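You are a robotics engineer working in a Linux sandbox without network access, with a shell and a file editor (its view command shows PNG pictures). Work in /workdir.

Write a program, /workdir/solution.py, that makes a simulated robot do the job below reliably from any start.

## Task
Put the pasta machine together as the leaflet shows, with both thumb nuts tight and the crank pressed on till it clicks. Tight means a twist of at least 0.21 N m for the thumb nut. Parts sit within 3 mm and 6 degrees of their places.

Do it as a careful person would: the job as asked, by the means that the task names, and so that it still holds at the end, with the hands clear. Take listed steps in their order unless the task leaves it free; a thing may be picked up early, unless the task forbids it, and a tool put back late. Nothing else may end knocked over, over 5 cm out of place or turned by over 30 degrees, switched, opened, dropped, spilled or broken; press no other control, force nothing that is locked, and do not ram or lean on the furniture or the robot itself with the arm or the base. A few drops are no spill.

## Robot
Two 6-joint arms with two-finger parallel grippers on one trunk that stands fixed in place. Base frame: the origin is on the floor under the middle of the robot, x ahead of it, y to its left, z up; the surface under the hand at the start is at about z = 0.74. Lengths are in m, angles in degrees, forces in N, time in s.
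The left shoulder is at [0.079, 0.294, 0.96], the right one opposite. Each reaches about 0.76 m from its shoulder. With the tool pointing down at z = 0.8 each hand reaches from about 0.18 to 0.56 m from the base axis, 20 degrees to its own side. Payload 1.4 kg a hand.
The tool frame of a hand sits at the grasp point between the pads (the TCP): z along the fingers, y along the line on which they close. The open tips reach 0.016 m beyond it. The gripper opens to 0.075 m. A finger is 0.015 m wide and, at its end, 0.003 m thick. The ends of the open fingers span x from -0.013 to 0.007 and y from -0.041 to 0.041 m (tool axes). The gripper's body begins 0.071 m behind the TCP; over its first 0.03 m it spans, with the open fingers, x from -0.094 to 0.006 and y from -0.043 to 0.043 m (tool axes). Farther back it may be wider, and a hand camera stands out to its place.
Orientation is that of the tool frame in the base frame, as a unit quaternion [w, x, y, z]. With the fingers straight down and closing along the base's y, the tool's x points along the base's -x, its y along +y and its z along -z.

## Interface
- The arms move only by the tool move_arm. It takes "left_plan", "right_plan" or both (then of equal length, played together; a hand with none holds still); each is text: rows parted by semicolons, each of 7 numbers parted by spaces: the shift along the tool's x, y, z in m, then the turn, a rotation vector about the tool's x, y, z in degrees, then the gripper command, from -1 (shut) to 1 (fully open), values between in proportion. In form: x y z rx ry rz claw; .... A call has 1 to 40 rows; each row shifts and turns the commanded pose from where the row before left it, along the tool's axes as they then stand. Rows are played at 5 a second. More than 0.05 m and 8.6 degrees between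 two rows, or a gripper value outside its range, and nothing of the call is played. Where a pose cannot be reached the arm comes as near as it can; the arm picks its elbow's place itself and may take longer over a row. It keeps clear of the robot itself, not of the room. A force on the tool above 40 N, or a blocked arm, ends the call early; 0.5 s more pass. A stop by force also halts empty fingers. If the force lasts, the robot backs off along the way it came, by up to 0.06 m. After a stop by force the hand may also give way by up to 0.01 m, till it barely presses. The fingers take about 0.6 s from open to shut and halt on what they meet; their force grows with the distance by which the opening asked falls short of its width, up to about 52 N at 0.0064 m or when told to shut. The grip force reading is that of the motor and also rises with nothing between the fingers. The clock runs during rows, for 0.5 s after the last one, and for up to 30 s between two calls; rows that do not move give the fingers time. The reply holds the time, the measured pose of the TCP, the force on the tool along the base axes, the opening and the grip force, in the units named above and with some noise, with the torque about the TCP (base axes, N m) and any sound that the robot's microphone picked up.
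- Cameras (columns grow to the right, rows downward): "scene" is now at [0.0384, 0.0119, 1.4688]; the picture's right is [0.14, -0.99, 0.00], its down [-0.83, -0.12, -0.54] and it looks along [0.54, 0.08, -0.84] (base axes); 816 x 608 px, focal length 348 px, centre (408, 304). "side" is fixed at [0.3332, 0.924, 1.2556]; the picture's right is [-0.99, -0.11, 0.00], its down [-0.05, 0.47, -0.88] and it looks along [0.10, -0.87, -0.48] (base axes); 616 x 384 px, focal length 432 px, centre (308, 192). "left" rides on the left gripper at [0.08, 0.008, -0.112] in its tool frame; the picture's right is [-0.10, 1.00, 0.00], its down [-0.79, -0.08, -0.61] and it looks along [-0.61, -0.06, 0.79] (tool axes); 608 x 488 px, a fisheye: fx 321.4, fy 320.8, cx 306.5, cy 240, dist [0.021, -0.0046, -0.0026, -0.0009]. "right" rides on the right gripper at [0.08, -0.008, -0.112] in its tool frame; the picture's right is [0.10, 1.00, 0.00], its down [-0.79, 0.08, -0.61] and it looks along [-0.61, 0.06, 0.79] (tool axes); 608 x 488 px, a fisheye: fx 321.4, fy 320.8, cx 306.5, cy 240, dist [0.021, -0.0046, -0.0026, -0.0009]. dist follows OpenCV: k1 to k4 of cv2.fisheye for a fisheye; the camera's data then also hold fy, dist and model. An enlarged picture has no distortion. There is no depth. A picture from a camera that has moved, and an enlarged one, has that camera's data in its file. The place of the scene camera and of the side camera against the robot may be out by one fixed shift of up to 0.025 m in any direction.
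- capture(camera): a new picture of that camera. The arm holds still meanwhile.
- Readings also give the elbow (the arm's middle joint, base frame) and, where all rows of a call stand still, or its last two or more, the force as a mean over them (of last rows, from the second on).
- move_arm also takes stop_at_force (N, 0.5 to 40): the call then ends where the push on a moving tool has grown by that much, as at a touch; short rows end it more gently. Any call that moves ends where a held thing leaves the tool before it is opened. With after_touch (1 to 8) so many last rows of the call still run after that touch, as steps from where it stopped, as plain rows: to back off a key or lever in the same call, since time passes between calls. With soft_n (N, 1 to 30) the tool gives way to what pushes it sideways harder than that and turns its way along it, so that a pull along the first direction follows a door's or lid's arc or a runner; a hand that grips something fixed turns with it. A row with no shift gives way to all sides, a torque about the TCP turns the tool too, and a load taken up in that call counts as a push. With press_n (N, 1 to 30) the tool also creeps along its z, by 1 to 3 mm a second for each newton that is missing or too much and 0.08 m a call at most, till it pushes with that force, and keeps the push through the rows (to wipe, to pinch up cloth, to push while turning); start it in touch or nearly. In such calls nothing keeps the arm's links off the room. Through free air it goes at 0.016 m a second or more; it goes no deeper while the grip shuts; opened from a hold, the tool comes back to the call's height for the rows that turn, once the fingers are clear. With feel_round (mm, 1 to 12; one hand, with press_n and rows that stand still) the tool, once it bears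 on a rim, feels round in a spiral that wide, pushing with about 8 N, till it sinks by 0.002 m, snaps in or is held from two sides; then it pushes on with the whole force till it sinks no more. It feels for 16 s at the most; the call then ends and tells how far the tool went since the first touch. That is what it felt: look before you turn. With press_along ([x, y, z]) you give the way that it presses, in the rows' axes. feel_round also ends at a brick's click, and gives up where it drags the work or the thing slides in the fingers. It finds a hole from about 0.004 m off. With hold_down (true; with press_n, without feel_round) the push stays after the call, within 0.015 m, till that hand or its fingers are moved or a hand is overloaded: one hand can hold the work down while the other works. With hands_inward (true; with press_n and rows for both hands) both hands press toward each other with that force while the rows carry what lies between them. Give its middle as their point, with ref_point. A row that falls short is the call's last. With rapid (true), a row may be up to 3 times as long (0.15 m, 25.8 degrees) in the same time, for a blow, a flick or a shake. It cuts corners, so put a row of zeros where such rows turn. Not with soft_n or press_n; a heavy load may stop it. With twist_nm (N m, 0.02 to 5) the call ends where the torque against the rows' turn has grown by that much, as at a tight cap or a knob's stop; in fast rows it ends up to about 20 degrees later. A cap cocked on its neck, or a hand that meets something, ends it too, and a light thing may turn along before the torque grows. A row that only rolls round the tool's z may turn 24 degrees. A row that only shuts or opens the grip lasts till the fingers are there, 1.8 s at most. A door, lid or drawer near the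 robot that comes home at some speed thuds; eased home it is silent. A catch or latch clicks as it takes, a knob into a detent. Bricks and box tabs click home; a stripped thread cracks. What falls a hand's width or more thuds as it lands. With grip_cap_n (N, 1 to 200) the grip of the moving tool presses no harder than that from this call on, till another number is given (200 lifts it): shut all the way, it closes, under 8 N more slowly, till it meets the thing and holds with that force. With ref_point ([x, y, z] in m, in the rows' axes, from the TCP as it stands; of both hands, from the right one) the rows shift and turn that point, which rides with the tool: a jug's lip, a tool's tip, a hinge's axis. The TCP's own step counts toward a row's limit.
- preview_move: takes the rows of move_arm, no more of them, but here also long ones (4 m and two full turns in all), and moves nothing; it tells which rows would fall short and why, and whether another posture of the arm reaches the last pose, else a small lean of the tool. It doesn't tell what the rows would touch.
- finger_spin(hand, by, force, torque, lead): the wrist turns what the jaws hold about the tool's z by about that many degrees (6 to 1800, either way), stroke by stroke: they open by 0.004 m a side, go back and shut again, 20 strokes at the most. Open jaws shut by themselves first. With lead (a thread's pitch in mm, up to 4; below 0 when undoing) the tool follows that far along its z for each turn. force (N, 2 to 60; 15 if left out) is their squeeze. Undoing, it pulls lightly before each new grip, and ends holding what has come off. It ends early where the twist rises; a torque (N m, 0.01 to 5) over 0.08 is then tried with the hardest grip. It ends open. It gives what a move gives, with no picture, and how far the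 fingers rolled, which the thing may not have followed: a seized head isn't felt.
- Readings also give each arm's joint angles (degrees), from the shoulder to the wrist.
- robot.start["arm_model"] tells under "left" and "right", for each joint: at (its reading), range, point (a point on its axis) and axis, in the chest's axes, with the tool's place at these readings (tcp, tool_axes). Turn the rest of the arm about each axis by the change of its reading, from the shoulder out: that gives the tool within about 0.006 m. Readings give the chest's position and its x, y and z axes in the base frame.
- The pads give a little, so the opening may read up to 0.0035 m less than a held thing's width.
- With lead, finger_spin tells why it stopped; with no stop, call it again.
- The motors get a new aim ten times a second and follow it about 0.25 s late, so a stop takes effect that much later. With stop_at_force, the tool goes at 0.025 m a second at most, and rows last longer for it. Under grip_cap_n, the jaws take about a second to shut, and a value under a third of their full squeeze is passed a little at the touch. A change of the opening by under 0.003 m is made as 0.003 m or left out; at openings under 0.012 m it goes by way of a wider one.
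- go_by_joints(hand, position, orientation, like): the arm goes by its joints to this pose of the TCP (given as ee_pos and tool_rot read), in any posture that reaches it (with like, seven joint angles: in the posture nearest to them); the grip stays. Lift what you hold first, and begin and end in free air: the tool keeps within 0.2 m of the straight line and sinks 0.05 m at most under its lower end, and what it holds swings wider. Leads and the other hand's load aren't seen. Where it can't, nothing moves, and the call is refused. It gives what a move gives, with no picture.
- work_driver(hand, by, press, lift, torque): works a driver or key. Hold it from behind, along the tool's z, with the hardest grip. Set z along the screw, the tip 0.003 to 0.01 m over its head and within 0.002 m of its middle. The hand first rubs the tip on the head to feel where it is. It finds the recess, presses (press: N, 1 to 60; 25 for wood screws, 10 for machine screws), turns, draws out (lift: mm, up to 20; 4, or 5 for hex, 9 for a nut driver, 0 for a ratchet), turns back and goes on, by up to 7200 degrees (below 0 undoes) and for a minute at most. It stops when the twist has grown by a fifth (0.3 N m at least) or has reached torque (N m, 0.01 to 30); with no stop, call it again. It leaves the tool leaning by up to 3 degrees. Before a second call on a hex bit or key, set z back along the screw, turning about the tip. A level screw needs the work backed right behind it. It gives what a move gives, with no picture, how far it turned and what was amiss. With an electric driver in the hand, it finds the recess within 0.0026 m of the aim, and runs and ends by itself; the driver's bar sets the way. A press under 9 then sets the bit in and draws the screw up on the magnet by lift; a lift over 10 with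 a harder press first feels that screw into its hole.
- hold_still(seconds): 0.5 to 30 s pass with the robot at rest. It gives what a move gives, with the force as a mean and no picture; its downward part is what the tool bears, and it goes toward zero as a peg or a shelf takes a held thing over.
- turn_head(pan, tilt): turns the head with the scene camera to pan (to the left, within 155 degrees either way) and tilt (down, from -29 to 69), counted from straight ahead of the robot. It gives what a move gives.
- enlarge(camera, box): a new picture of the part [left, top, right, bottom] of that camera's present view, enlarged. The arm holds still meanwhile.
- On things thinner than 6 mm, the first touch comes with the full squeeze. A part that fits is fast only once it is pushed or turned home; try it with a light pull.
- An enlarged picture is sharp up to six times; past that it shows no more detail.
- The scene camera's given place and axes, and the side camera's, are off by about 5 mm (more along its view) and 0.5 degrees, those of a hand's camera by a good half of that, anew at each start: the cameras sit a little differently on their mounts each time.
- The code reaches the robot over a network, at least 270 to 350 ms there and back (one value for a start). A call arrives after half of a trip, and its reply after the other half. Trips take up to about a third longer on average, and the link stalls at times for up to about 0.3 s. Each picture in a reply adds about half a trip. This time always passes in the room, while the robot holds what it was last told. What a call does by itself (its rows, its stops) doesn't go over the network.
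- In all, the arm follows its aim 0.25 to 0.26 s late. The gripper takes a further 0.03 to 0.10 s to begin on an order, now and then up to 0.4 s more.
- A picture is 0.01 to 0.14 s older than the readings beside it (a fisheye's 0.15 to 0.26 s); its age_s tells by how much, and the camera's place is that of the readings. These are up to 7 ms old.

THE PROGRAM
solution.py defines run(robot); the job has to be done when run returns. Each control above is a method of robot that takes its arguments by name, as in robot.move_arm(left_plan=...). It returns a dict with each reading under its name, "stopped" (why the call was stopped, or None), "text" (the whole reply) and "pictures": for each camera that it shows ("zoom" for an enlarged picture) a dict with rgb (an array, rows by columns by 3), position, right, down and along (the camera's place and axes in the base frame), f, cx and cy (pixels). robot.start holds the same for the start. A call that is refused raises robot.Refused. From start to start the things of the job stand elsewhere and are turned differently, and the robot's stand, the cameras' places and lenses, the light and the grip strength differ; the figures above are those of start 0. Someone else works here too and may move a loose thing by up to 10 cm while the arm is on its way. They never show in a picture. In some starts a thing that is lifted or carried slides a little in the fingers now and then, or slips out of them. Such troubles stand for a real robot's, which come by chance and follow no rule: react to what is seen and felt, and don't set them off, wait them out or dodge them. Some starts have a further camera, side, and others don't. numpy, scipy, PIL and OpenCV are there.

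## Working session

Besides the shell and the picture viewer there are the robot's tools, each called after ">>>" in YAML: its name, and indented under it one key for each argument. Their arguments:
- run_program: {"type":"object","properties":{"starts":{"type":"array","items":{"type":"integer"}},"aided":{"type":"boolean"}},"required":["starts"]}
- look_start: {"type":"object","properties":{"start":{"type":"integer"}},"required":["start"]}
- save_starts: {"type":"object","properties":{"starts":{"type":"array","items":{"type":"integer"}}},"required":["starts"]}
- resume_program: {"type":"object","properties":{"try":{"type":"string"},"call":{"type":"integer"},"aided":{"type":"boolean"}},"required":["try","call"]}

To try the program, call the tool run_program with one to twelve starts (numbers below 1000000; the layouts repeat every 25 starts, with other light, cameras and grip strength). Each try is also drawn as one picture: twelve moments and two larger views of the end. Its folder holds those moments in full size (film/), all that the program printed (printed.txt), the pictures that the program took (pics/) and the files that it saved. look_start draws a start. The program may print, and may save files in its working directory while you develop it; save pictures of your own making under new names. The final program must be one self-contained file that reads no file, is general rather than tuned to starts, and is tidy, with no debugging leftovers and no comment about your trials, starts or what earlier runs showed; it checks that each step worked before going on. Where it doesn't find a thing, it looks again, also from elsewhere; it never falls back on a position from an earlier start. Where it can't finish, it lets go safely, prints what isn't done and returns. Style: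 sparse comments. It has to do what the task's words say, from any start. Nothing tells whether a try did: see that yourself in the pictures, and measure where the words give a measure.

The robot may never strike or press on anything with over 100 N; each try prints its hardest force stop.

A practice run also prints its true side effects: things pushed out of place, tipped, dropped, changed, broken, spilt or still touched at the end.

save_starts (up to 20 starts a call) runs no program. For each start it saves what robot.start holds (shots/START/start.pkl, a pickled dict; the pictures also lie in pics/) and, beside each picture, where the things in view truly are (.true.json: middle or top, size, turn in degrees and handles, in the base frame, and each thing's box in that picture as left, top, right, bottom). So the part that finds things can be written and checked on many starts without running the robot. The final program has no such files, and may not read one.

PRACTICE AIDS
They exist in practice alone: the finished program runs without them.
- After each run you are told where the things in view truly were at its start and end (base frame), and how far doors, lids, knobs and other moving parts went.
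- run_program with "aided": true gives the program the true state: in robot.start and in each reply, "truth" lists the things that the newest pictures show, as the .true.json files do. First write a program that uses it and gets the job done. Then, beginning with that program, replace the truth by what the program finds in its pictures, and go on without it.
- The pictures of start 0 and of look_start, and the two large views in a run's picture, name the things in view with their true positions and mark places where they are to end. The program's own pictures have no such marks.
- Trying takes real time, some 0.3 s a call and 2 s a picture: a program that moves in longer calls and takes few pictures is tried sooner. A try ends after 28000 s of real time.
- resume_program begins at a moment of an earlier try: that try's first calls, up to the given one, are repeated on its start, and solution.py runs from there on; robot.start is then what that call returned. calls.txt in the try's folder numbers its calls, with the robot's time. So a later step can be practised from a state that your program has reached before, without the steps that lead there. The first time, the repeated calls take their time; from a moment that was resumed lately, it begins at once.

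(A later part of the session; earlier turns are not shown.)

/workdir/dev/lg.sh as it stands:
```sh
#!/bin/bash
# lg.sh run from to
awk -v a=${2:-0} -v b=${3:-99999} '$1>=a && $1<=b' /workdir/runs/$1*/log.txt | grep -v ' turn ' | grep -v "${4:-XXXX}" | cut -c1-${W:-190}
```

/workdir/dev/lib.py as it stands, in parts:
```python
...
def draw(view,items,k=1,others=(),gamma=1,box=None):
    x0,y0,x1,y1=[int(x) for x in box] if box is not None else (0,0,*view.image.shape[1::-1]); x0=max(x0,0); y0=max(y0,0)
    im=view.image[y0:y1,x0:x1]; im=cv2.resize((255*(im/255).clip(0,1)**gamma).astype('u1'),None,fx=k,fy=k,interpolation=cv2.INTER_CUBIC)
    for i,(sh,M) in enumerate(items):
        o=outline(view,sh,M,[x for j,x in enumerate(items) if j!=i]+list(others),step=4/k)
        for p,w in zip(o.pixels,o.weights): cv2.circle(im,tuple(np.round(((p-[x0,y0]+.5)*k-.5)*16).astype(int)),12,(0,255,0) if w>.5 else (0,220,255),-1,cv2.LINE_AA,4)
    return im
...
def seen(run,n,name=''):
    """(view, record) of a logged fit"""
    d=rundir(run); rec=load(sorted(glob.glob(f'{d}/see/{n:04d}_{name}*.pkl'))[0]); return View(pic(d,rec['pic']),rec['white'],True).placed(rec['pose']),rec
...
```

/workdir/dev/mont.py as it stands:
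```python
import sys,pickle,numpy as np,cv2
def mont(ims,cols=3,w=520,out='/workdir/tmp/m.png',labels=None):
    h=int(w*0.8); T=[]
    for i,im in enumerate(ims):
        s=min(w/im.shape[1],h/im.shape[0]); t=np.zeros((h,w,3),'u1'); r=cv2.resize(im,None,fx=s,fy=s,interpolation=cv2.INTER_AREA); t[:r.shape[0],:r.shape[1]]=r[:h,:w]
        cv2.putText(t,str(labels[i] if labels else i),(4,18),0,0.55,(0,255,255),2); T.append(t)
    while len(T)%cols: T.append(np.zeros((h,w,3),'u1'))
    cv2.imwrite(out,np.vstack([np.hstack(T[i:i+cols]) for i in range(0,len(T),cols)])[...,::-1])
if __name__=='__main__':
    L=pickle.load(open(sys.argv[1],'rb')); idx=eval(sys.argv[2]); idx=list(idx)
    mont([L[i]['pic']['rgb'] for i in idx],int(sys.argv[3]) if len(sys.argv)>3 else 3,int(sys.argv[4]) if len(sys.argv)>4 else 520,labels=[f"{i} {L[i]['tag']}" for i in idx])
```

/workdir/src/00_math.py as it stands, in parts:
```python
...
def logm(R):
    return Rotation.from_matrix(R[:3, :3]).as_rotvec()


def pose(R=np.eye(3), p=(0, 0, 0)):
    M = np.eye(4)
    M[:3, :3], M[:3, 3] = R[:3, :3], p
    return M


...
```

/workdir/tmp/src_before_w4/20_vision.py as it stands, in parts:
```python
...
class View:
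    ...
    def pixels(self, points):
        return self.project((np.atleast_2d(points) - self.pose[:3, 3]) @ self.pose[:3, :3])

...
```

View /workdir/tmp/m.png

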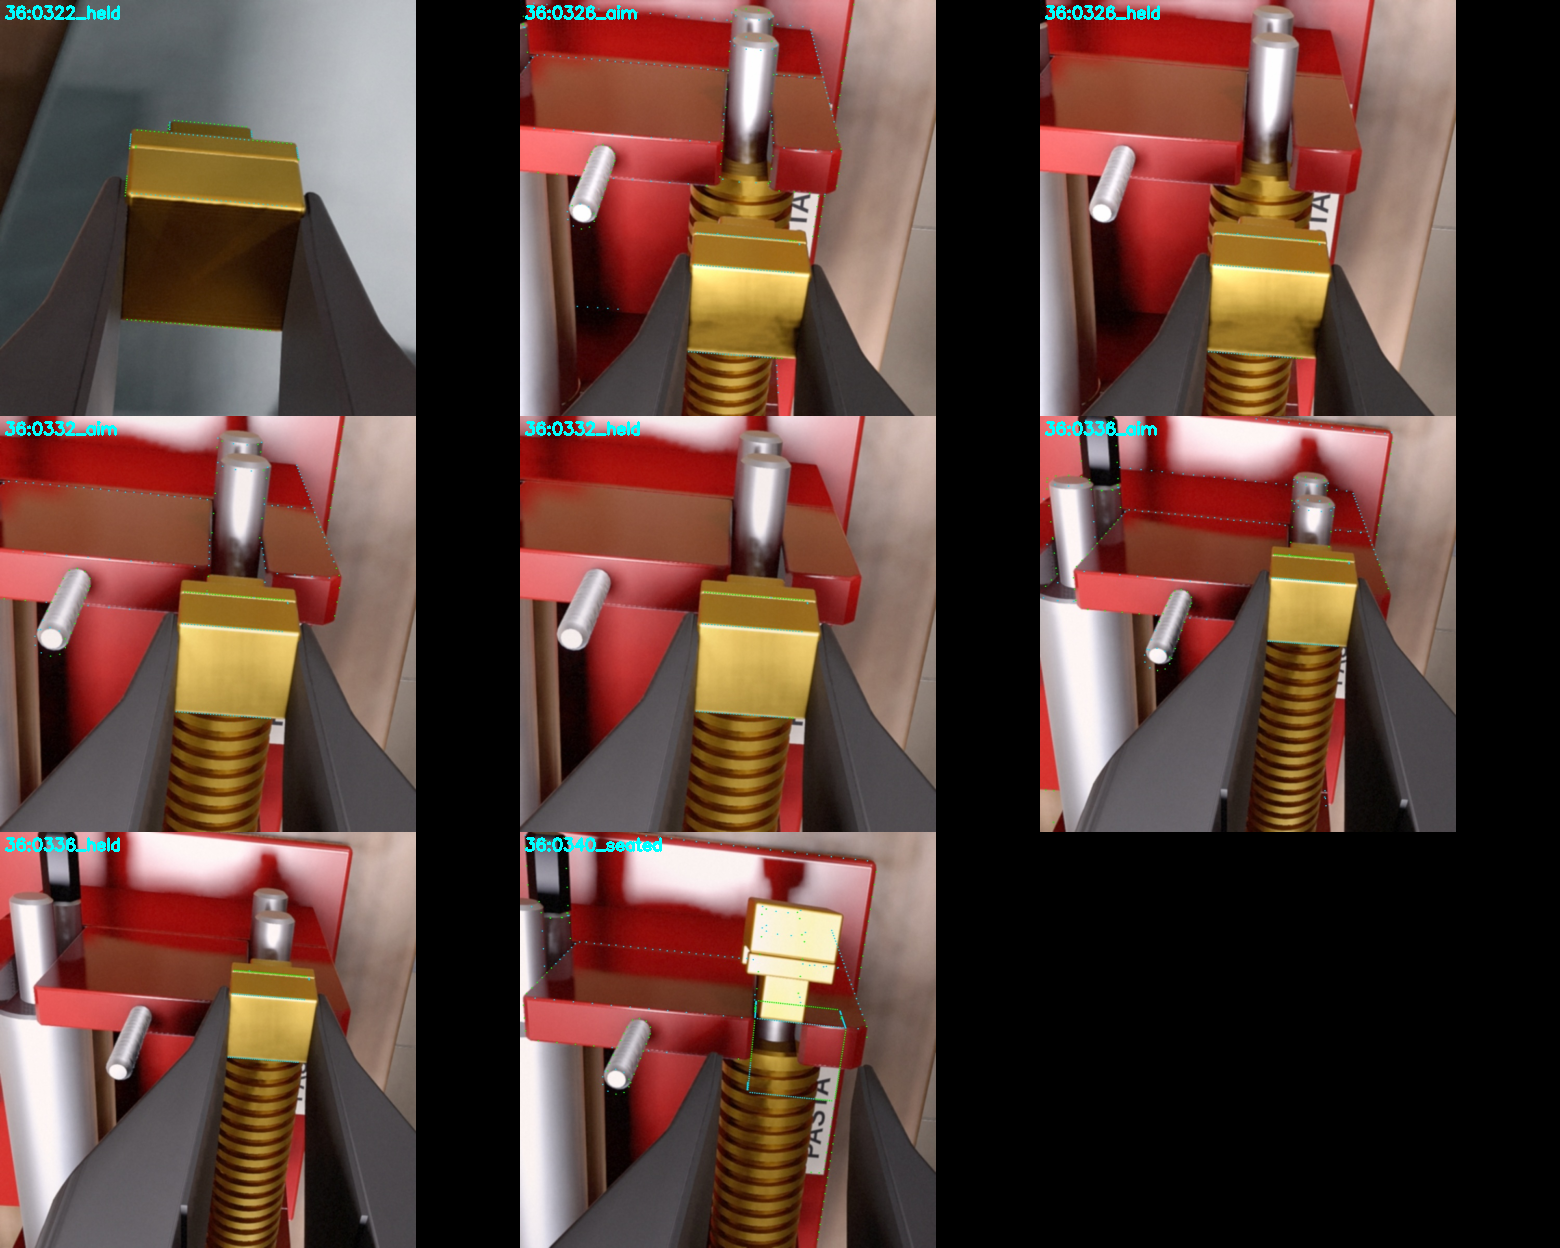

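```bash
cd /workdir/dev; sed -n 1,200p lib.py | grep -E "^def |^class " ; grep -n "def seen" -A12 lib.py; grep -n "def draw" -A16 lib.py; grep -n "def closeup" -A12 lib.py;  grep -n "def job_at" -A8 lib.py; grep -n "def tracks" -A10 lib.py
```

```text
def note(*a,**k): pass
def load(p): return pickle.load(open(p,'rb'))
def truth(s):
def true_frame(s):
def draw(view,items,k=1,others=(),gamma=1,box=None):
def closeup(view,sh,M,w=400,others=(),gamma=.7,pad=.15):
def mosaic(s):
def _kind(n): return KINDS[n]
def _shape(n): return SHAPES[n]
def _red_shape(s):
def sheet(files,cols=2,w=1000,h=520):
class FakeRobot:
def fake(n):
def _view(d,shape):
def rundir(k): return k if '/' in str(k) else sorted(glob.glob(f'/workdir/runs/{k}*'))[0]
def seen(run,n,name=''):
def pic(run,n):
def filepic(f):
def _copy(s):
def tracks(run):
def refresh(job):
def remount(job,step):
def restitch(run,n,scene):
def job_at(run,n):
61:def seen(run,n,name=''):
62-    """(view, record) of a logged fit"""
63-    d=rundir(run); rec=load(sorted(glob.glob(f'{d}/see/{n:04d}_{name}*.pkl'))[0]); return View(pic(d,rec['pic']),rec['white'],True).placed(rec['pose']),rec
64-def pic(run,n):
65-    d=load(f'{rundir(run)}/raw/{n}.pkl'); d['rgb']=cv2.imdecode(d['rgb'],1); return d
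66-def filepic(f):
67-    d=json.load(open(f+'.json')); d['rgb']=cv2.imread(f+'.png')[...,::-1].copy(); return d
68-def _copy(s):
69-    v=View.__new__(View); v.__dict__.update(s.__dict__); return v
70-View.__copy__=_copy
71-
72-def tracks(run):
73-    out=[]
17:def draw(view,items,k=1,others=(),gamma=1,box=None):
18-    x0,y0,x1,y1=[int(x) for x in box] if box is not None else (0,0,*view.image.shape[1::-1]); x0=max(x0,0); y0=max(y0,0)
19-    im=view.image[y0:y1,x0:x1]; im=cv2.resize((255*(im/255).clip(0,1)**gamma).astype('u1'),None,fx=k,fy=k,interpolation=cv2.INTER_CUBIC)
20-    for i,(sh,M) in enumerate(items):
21-        o=outline(view,sh,M,[x for j,x in enumerate(items) if j!=i]+list(others),step=4/k)
22-        for p,w in zip(o.pixels,o.weights): cv2.circle(im,tuple(np.round(((p-[x0,y0]+.5)*k-.5)*16).astype(int)),12,(0,255,0) if w>.5 else (0,220,255),-1,cv2.LINE_AA,4)
23-    return im
24-def closeup(view,sh,M,w=400,others=(),gamma=.7,pad=.15):
25-    c=view.pixels(apply(M,sh.corners)); lo,hi=c.min(0),c.max(0); h=max(hi[0]-lo[0],(hi[1]-lo[1])/.8)*(.5+pad); m=(lo+hi)/2
26-    H,W=view.image.shape[:2]; m=np.clip(m,0,[W,H]); h=min(h,2000)
27-    return draw(view,[(sh,M)],w/2/h,others,gamma,[m[0]-h,m[1]-.8*h,m[0]+h,m[1]+.8*h])
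28-def mosaic(s):
29-    """stitched 4x picture of a parked survey"""
30-    f=glob.glob(f'/workdir/runs/013_start{s}/log.pkl') or glob.glob(f'/workdir/runs/007_start{s}/log.pkl'); L=[l['pic'] for l in load(f[0]) if l['cam']=='scene']; p=L[0]; k=4
31-    im=cv2.resize(p['rgb'],None,fx=k,fy=k,interpolation=cv2.INTER_CUBIC); out={**p,'f':p['f']*k,'cx':p['cx']*k,'cy':p['cy']*k}
32-    base=im.copy()
33-    for t in sorted(L[1:],key=lambda t:t['f']):
24:def closeup(view,sh,M,w=400,others=(),gamma=.7,pad=.15):
25-    c=view.pixels(apply(M,sh.corners)); lo,hi=c.min(0),c.max(0); h=max(hi[0]-lo[0],(hi[1]-lo[1])/.8)*(.5+pad); m=(lo+hi)/2
26-    H,W=view.image.shape[:2]; m=np.clip(m,0,[W,H]); h=min(h,2000)
27-    return draw(view,[(sh,M)],w/2/h,others,gamma,[m[0]-h,m[1]-.8*h,m[0]+h,m[1]+.8*h])
28-def mosaic(s):
29-    """stitched 4x picture of a parked survey"""
30-    f=glob.glob(f'/workdir/runs/013_start{s}/log.pkl') or glob.glob(f'/workdir/runs/007_start{s}/log.pkl'); L=[l['pic'] for l in load(f[0]) if l['cam']=='scene']; p=L[0]; k=4
31-    im=cv2.resize(p['rgb'],None,fx=k,fy=k,interpolation=cv2.INTER_CUBIC); out={**p,'f':p['f']*k,'cx':p['cx']*k,'cy':p['cy']*k}
32-    base=im.copy()
33-    for t in sorted(L[1:],key=lambda t:t['f']):
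34-        a=out['f']/t['f']; A=np.array([[a,0,out['cx']-.5-a*(t['cx']-.5)],[0,a,out['cy']-.5-a*(t['cy']-.5)]])
35-        old=cv2.warpAffine(base,A,t['rgb'].shape[1::-1],flags=cv2.WARP_INVERSE_MAP|cv2.INTER_LINEAR,borderMode=cv2.BORDER_REPLICATE)[::4,::4]+1.; gain=np.median((old/(t['rgb'][::4,::4]+1.)).reshape(-1,3),0)
36-        cv2.warpAffine((t['rgb']*gain).clip(0,255).astype('u1'),A,im.shape[1::-1],im,cv2.INTER_LINEAR,cv2.BORDER_TRANSPARENT)
106:def job_at(run,n):
107-    d=rundir(run); cks=sorted(int(f.split('/')[-1][:-4]) for f in glob.glob(d+'/ck/*.pkl')); return load(f'{d}/ck/{max([c for c in cks if c<=n] or cks[:1])}.pkl')[0]
72:def tracks(run):
73-    out=[]
74-    with open(rundir(run)+'/track.pkl','rb') as f:
75-        while True:
76-            try: out.append(pickle.load(f))
77-            except EOFError: return out
78-def refresh(job):
79-    """re-make the steps of a pickled job after the sources changed"""
80-    new=rated_steps()
81-    for a,b in zip(itertools.chain(*job.steps),itertools.chain(*new)):
82-        b.part=a.part; b.fast=getattr(a,"fast",a.part is not None and b.label!="crank")
```

```bash
cd /workdir/dev; cat > /tmp/a.py <<'E'
from lib import *
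from mont import mont
ims=[]
for n in (322,326,332,336):
    v,r=seen('039_start36',n,'held'); sh,M=r['items'][0]
    # rectify to common virtual camera around the finger tips
    c=v.pixels(np.array([[0,0,.014]]))[0]; s=v.focal[0]
    h=.17*s
    im=draw(v,[(sh,M)],380/h,r['others'],.7,[c[0]-h,c[1]-h*1.1,c[0]+h,c[1]+h*.9]); ims.append(im)
    print(n,M[:3,3]*1e3,np.degrees(logm(M)), v.pose[:3,3]*1e3,s)
mont(ims,2,760)
E
rm -f ../tmp/m.png; PYTHONPATH=$PYTHONPATH:. python3 /tmp/a.py
```

```text
322 [-1.2739  0.5443 19.0971] [ -0.5334 178.8273   0.7671] [  80.2022   -7.4547 -113.0526] 1690.5
326 [-6.5957  0.5354 24.7151] [ -0.229  172.0328   1.0243] [  80.2022   -7.4547 -113.0526] 1141.6
332 [-7.4804  0.5523 26.1282] [ -0.0694 171.7585   1.1162] [  80.2022   -7.4547 -113.0526] 1159.2
336 [-6.8206  0.5067 25.2613] [ -0.1692 172.1584   1.0079] [  80.2022   -7.4547 -113.0526] 835.4
```

View /workdir/tmp/m.png

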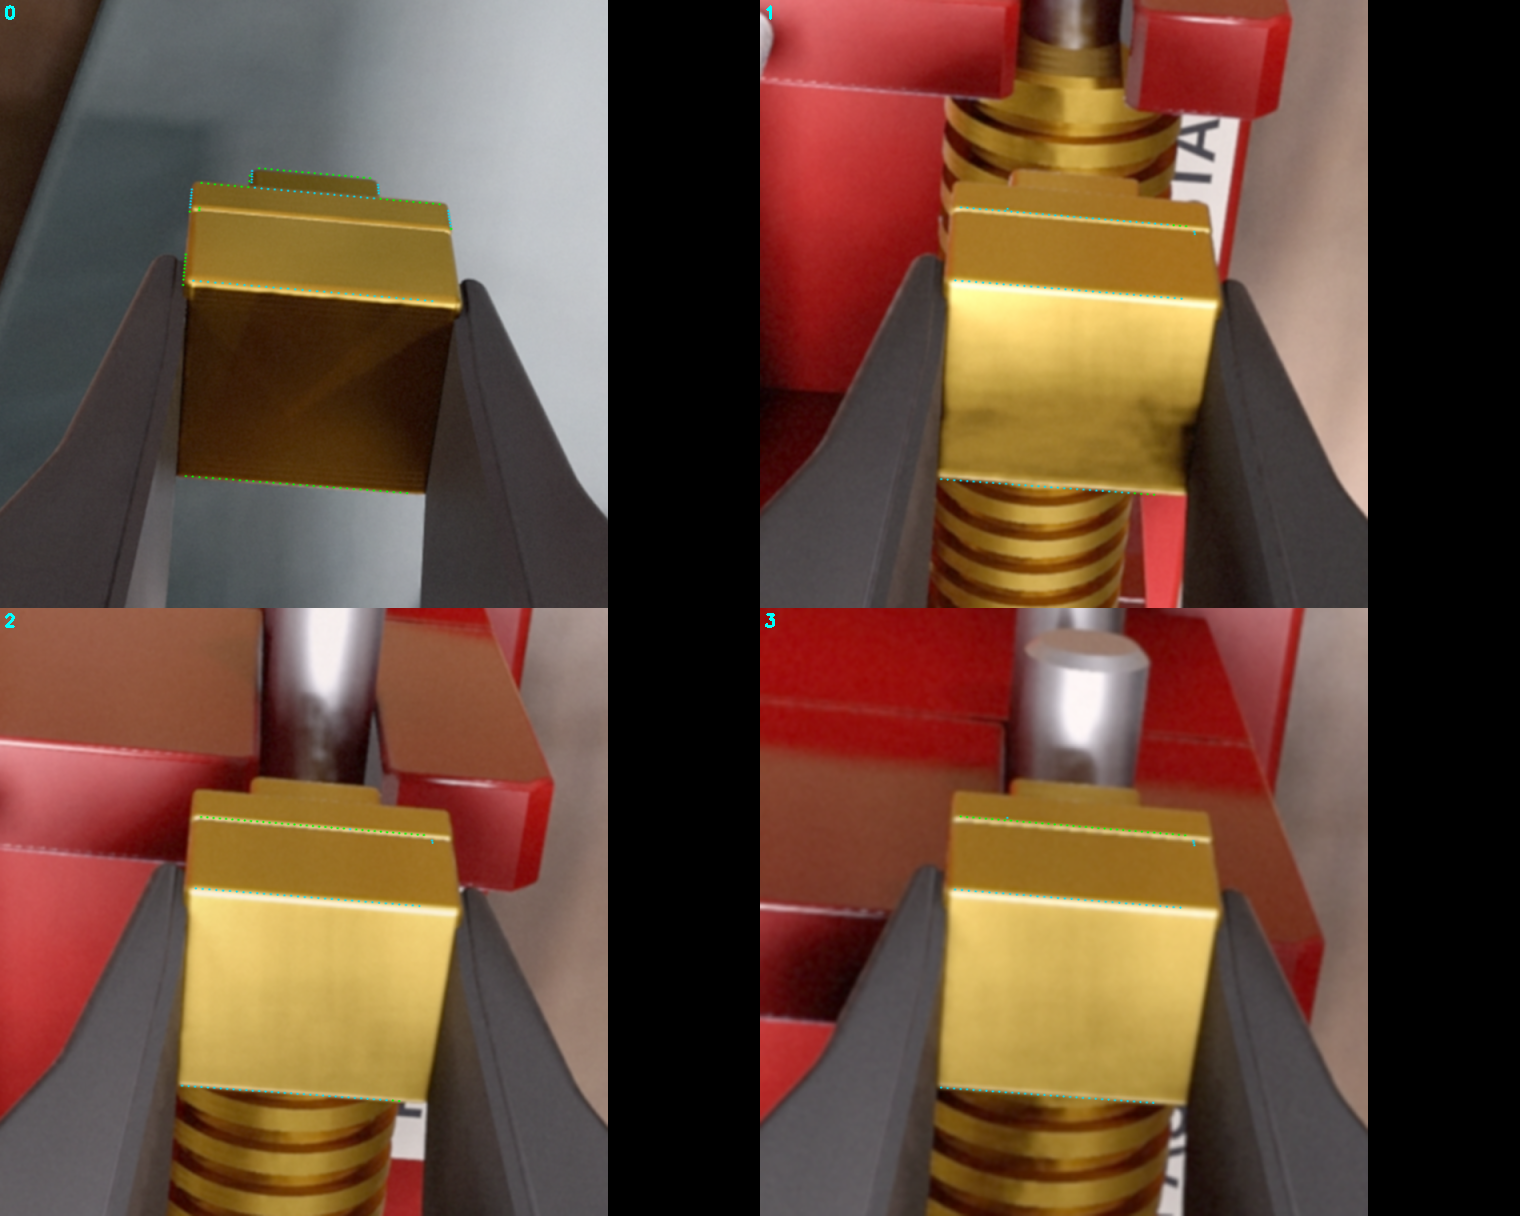

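```bash
cd /workdir; W=200 dev/lg.sh 039_start36 1020 1090 'way ' | head -70
```

```text
1020 SEE held guard 0.75 [0.43 0.09 0.27] [-0.20 0.82 -0.02] 0.37 0.009717
1020 SEE aim 0.56 [-0.19 -0.30 -0.38] [-0.06 -0.13 -0.01]
1020 MARK hover t=1878 real=2574 cpu=212
1021 peck 0 5.80 -> 11.97 [-0.00 0.00 0.00] [0.58 1.78 0.00] [0.18 0.13 -0.11]
1022 peck 1 4.97 -> 8.38 [0.46 0.42 0.00] [0.66 -0.89 0.00] [-0.07 0.19 0.03]
1023 peck 1 -5.00 -> -0.80 [0.46 0.42 0.00] [0.71 0.41 0.00] [-0.08 0.30 0.10]
1024 shove -1.19 [0.58 -0.92 0.00]
1025 SEE held guard 0.84 [-0.68 0.15 -0.25] [-0.28 -0.76 -0.16] 0.26 0.002201
1025 SEE aim 0.53 [-0.15 0.03 -0.93] [0.01 -0.20 -0.20]
1025 home? -0.03239 [-1.01 -1.32 0.00]
1029 SEE seated guard 0.72 [0.21 -0.36 -1.48] [-0.18 -0.04 0.34] 0.46
1029 MARK guard t=1892 real=2603 cpu=213
1029 plan crank [0.48 -0.37 0.76] 1.76 (1 4) False
1032 SEE spot crank 0.43 0.52 [-6.94 -1.02 -2.96] 0.37
1038 at grip [-1.76 5.21 -2.57] [-0.05 -0.22 1.17 0.25 0.27 -0.16]
1039 gripped 20.50 21.40 [-1.94 4.13 -2.23]
1041 lifted 20.50 [0.10 -0.51 -0.08 0.48 0.42 -0.03] [4.40 -1.60 -1.80]
1042 SEE held crank 0.50 [1.31 0.42 2.94] [0.98 0.48 -0.65] 1.00 1
1042 MARK taken t=1917 real=2627 cpu=220
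1045 SEE held crank 0.52 [0.35 0.04 0.45] [-1.63 2.18 -0.50] 1.00 0.50
1045 SEE aim 0.40 [-1.27 1.95 -2.70] [0.58 0.40 0.82]
1050 hover 26.45 [0.00 -2.21 -1.32] [0.02 -0.19 0.17 0.14 0.56 0.03]
1051 SEE held crank 0.53 [-0.52 -0.02 -2.72] [1.15 -7.15 0.69] 1.00 1.00
1051 SEE aim 0.35 [-0.33 -0.69 0.11] [0.03 0.09 -0.05]
1051 MARK hover t=1931 real=2647 cpu=225
1052 peck 0 12.50 -> 17.04 [0.00 0.00 0.00] [0.00 -1.40 -3.13] [-0.24 -0.25 0.18]
1053 peck 1 10.04 -> 12.48 [0.00 0.42 -0.46] [0.00 -0.21 -2.22] [-0.19 -0.27 -0.12]
1054 shove 6.95 [0.00 0.05 -1.20]
1055 SEE held crank 0.49 [0.31 -0.11 0.72] [0.35 5.33 -0.51] 1.00 0.50
1055 SEE aim 0.40 [0.14 1.54 1.54] [-0.53 -0.23 0.08]
1055 home? 8.40 [0.00 -0.53 0.10]
1059 SEE seated crank 0.24 [1.09 2.57 -6.58] [-151.05 2.21 8.36] 1.00
1061 SEE seated crank 0.20 [4.67 6.31 1.54] [130.43 2.77 -7.98] 1.00
1061 SETBACK the crank is not in its seat
1069 SURVEY [447.03 44.08] -90.67 cran0.28
1076 SURVEY [447.03 44.08] -90.68 cran0.32
1076 stand [1.08] 1.08 0 [0.45 0.04] -90.68
1076 plan crank [0.26 -0.26 0.75] 1.91 (1 14) False
1078 SEE spot crank 0.16 0.18 [-26.74 23.34 0.94] 4.68
1078 SETBACK the crank is not where it was seen
1086 SURVEY [447.03 44.08] -90.67 cran0.32
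```

```bash
cd /workdir; W=200 dev/lg.sh 039_start47 815 945 'way ' | head -100
```

```text
815 peck 0 5.80 -> 12.80 [-0.00 0.00 0.00] [-0.56 1.73 0.00] [0.07 -0.15 0.43]
816 peck 1 5.80 -> 5.95 [0.46 0.42 0.00] [0.86 -0.11 0.00] [0.24 -0.05 0.35]
817 peck 1 -5.00 -> -0.18 [0.46 0.42 0.00] [0.98 0.09 0.00] [0.08 0.04 0.47]
818 shove -0.15 [0.44 0.34 0.00]
819 SEE held guard 0.61 [0.06 0.00 -0.10] [0.10 0.16 -0.01] 0.98 0.46
819 SEE aim 0.60 [-0.10 -0.22 -0.45] [-0.09 -0.04 -0.01]
819 home? 0.30 [-0.02 0.38 0.00]
823 SEE seated guard 0.72 [-0.45 0.67 0.63] [0.04 1.19 0.41] 0.98
823 MARK guard t=1506 real=2086 cpu=179
823 plan crank [0.32 -0.27 0.76] 2.34 (1 9) False
826 SEE spot crank 0.40 0.46 [-7.05 -5.96 -1.67] 1.29
828 at grip [0.85 -0.45 -0.23] [0.08 -0.14 0.10 -0.05 0.03 0.37]
829 gripped 20.60 21.40 [0.82 0.05 0.84]
830 lifted 20.60 [0.00 -0.46 0.01 0.25 -0.12 0.18] [0.20 -0.70 -2.20]
831 SEE held crank 0.28 [-1.81 1.01 2.77] [-2.14 4.45 0.21] 1.00 1
831 MARK taken t=1529 real=2109 cpu=186
833 SETBACK the right arm was stopped: stopped in row 4 (right hand): the held thing left the tool; the commanded pose is now the measured one
833 SETBACK the crank has slipped out of the hand
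847 SURVEY [306.44 115.92] -82.08 cran0.30
847 plan crank [0.38 -0.20 0.76] 5.32 (1 14) False
849 SEE spot crank 0.51 0.62 [-8.10 -4.87 -1.86] 2.65
854 at grip [1.38 1.84 2.67] [-0.13 -0.74 -0.11 0.17 0.07 0.09]
855 gripped 20.60 21.40 [0.66 2.50 2.53]
856 lifted 20.60 [-0.24 -1.01 -0.08 0.69 0.09 0.09] [0.00 -0.50 -1.30]
857 SEE held crank 0.44 [-2.89 0.92 2.21] [-1.11 0.26 -0.25] 1.00 1
857 MARK taken t=1576 real=2167 cpu=204
860 SEE held crank 0.45 [0.55 -0.23 -1.01] [-0.45 -0.30 -0.54] 1.00 0.50
860 SEE aim 0.35 [-5.62 -1.79 -2.38] [0.29 0.89 0.52]
863 hover 25.63 [0.00 -0.66 -0.49] [-0.14 -0.36 -0.15 0.31 0.29 -0.10]
864 SEE held crank 0.44 [-0.11 -0.43 -3.12] [-0.18 -5.89 0.38] 1.00 1.00
864 SEE aim 0.34 [0.72 -0.32 0.11] [-0.08 -0.21 -0.49]
864 MARK hover t=1590 real=2187 cpu=209
865 peck 0 12.50 -> 16.17 [0.00 0.00 0.00] [0.00 -1.23 -2.87] [-0.42 -0.60 -0.01]
866 peck 1 9.17 -> 15.96 [0.00 0.42 -0.46] [0.00 0.03 -1.72] [-0.53 -0.68 -0.38]
867 shove 5.60 [0.00 0.95 1.53]
868 SEE held crank 0.53 [-0.29 0.15 3.07] [-1.17 3.97 -0.48] 1.00 0.50
868 SEE aim 0.40 [0.26 0.58 -0.19] [0.06 -0.15 0.03]
868 home? 5.28 [0.00 1.10 3.00]
872 SEE seated crank 0.39 [19.16 -10.16 4.68] [-17.59 13.99 0.84] 1.00
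872 MARK crank t=1607 real=2262 cpu=249
875 SEE seated crank 0.28 [11.47 4.44 11.15] [84.25 3.30 -0.66] 0.96
877 SEE seated crank 0.26 [7.64 7.49 12.92] [83.13 -0.05 -4.21] 1.00
885 brace left 0.50 None [-0.94 -1.61 -1.11] [0.00 -0.60 11.60]
886 brace left 1 None [-1.26 -1.54 -1.80] [1.30 -0.90 19.70]
887 press 6 None [-15.96 -4.86 0.98] 0 [0.16 -1.03 0.41] [-0.05 -0.02 0.10 -0.28 -0.05 0.24]
888 press 9 None [-15.74 -5.83 0.51] 0 [0.30 -0.05 -1.10] [-0.04 -0.07 0.30 -0.76 0.27 0.50]
889 press 12 None [-16.98 -7.11 1.23] 0 [2.77 -1.10 -0.59] [0.42 -0.21 -0.26 0.38 0.45 0.15]
890 press 15 None [-17.57 -6.74 1.33] 0 [4.95 0.72 0.29] [1.03 -0.27 -0.62 0.31 0.54 -0.01]
891 press 18 None [-18.08 -6.99 1.22] 0 [6.39 1.63 0.58] [1.64 -0.36 -0.15 -0.37 0.45 0.45]
892 press 21 None [-18.64 -7.30 1.62] 0 [8.65 -0.23 -1.90] [2.24 -0.35 -0.25 -0.73 0.47 0.72]
893 press 24 None [-19.17 -7.44 1.95] 0 [10.29 0.65 -1.71] [2.84 -0.35 -0.39 -0.91 0.54 1.07]
894 press 27 None [-19.79 -7.61 1.59] 0 [14.68 -0.47 -0.81] [3.42 -0.48 -0.63 -0.77 0.83 0.95]
895 press 30 None [-20.28 -7.79 1.82] 0 [17.04 -0.19 -0.51] [4.04 -0.51 -0.55 -1.55 0.74 1.30]
896 press 33 None [-20.91 -7.84 2.10] 0 [19.78 0.63 -1.12] [4.64 -0.55 -0.60 -1.90 0.79 1.47]
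897 press 36 None [-21.45 -7.96 1.98] 0 [21.52 0.79 -0.82] [5.24 -0.66 -0.75 -2.00 0.97 1.40]
898 press 39 None [-21.98 -8.16 2.23] 0 [24.92 0.52 -0.02] [5.84 -0.70 -0.98 -1.97 1.15 1.25]
899 press 42 None [-22.47 -8.29 2.47] 0 [26.53 1.19 -1.33] [6.45 -0.70 -1.12 -2.25 1.27 1.51]
900 press 45 None [-22.96 -8.41 2.41] 0 [28.35 1.94 -1.64] [7.06 -0.78 -1.21 -2.52 1.36 1.67]
906 SEE seated crank 0.27 [0.29 -0.87 12.67] [69.16 -1.32 -4.91] 0.89
906 SETBACK the crank has not clicked
921 SURVEY [306.55 116.07] -82.05
924 SEE seated crank 0.19 [1.93 4.92 12.30] [-171.51 9.69 0.66] 1.00
926 SEE seated crank 0.22 [21.34 -7.42 -23.03] [-166.54 -0.37 -15.00] 1.00
926 SETBACK the crank is not in its seat
940 SURVEY [306.55 116.11] -82.04 cran0.26
```

```bash
cd /workdir/dev; rm -f ../tmp/m.png; python3 - <<'E'
import sys,glob,cv2
from mont import mont
fs=[]
for run,ns in (('039_start36',['1042_held','1045_aim','1051_aim','1055_aim','1059','1061']),('039_start47',['0857_held','0860_aim','0864_aim','0868_aim','0872','0875'])):
    for n in ns: fs+=sorted(glob.glob(f'/workdir/runs/{run}/see/{n}*.jpg'))
mont([cv2.imread(f)[...,::-1] for f in fs],3,520,labels=[f.split('start')[-1].replace('/see/',':')[:-4] for f in fs])
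E
```

```text
(no output)
```

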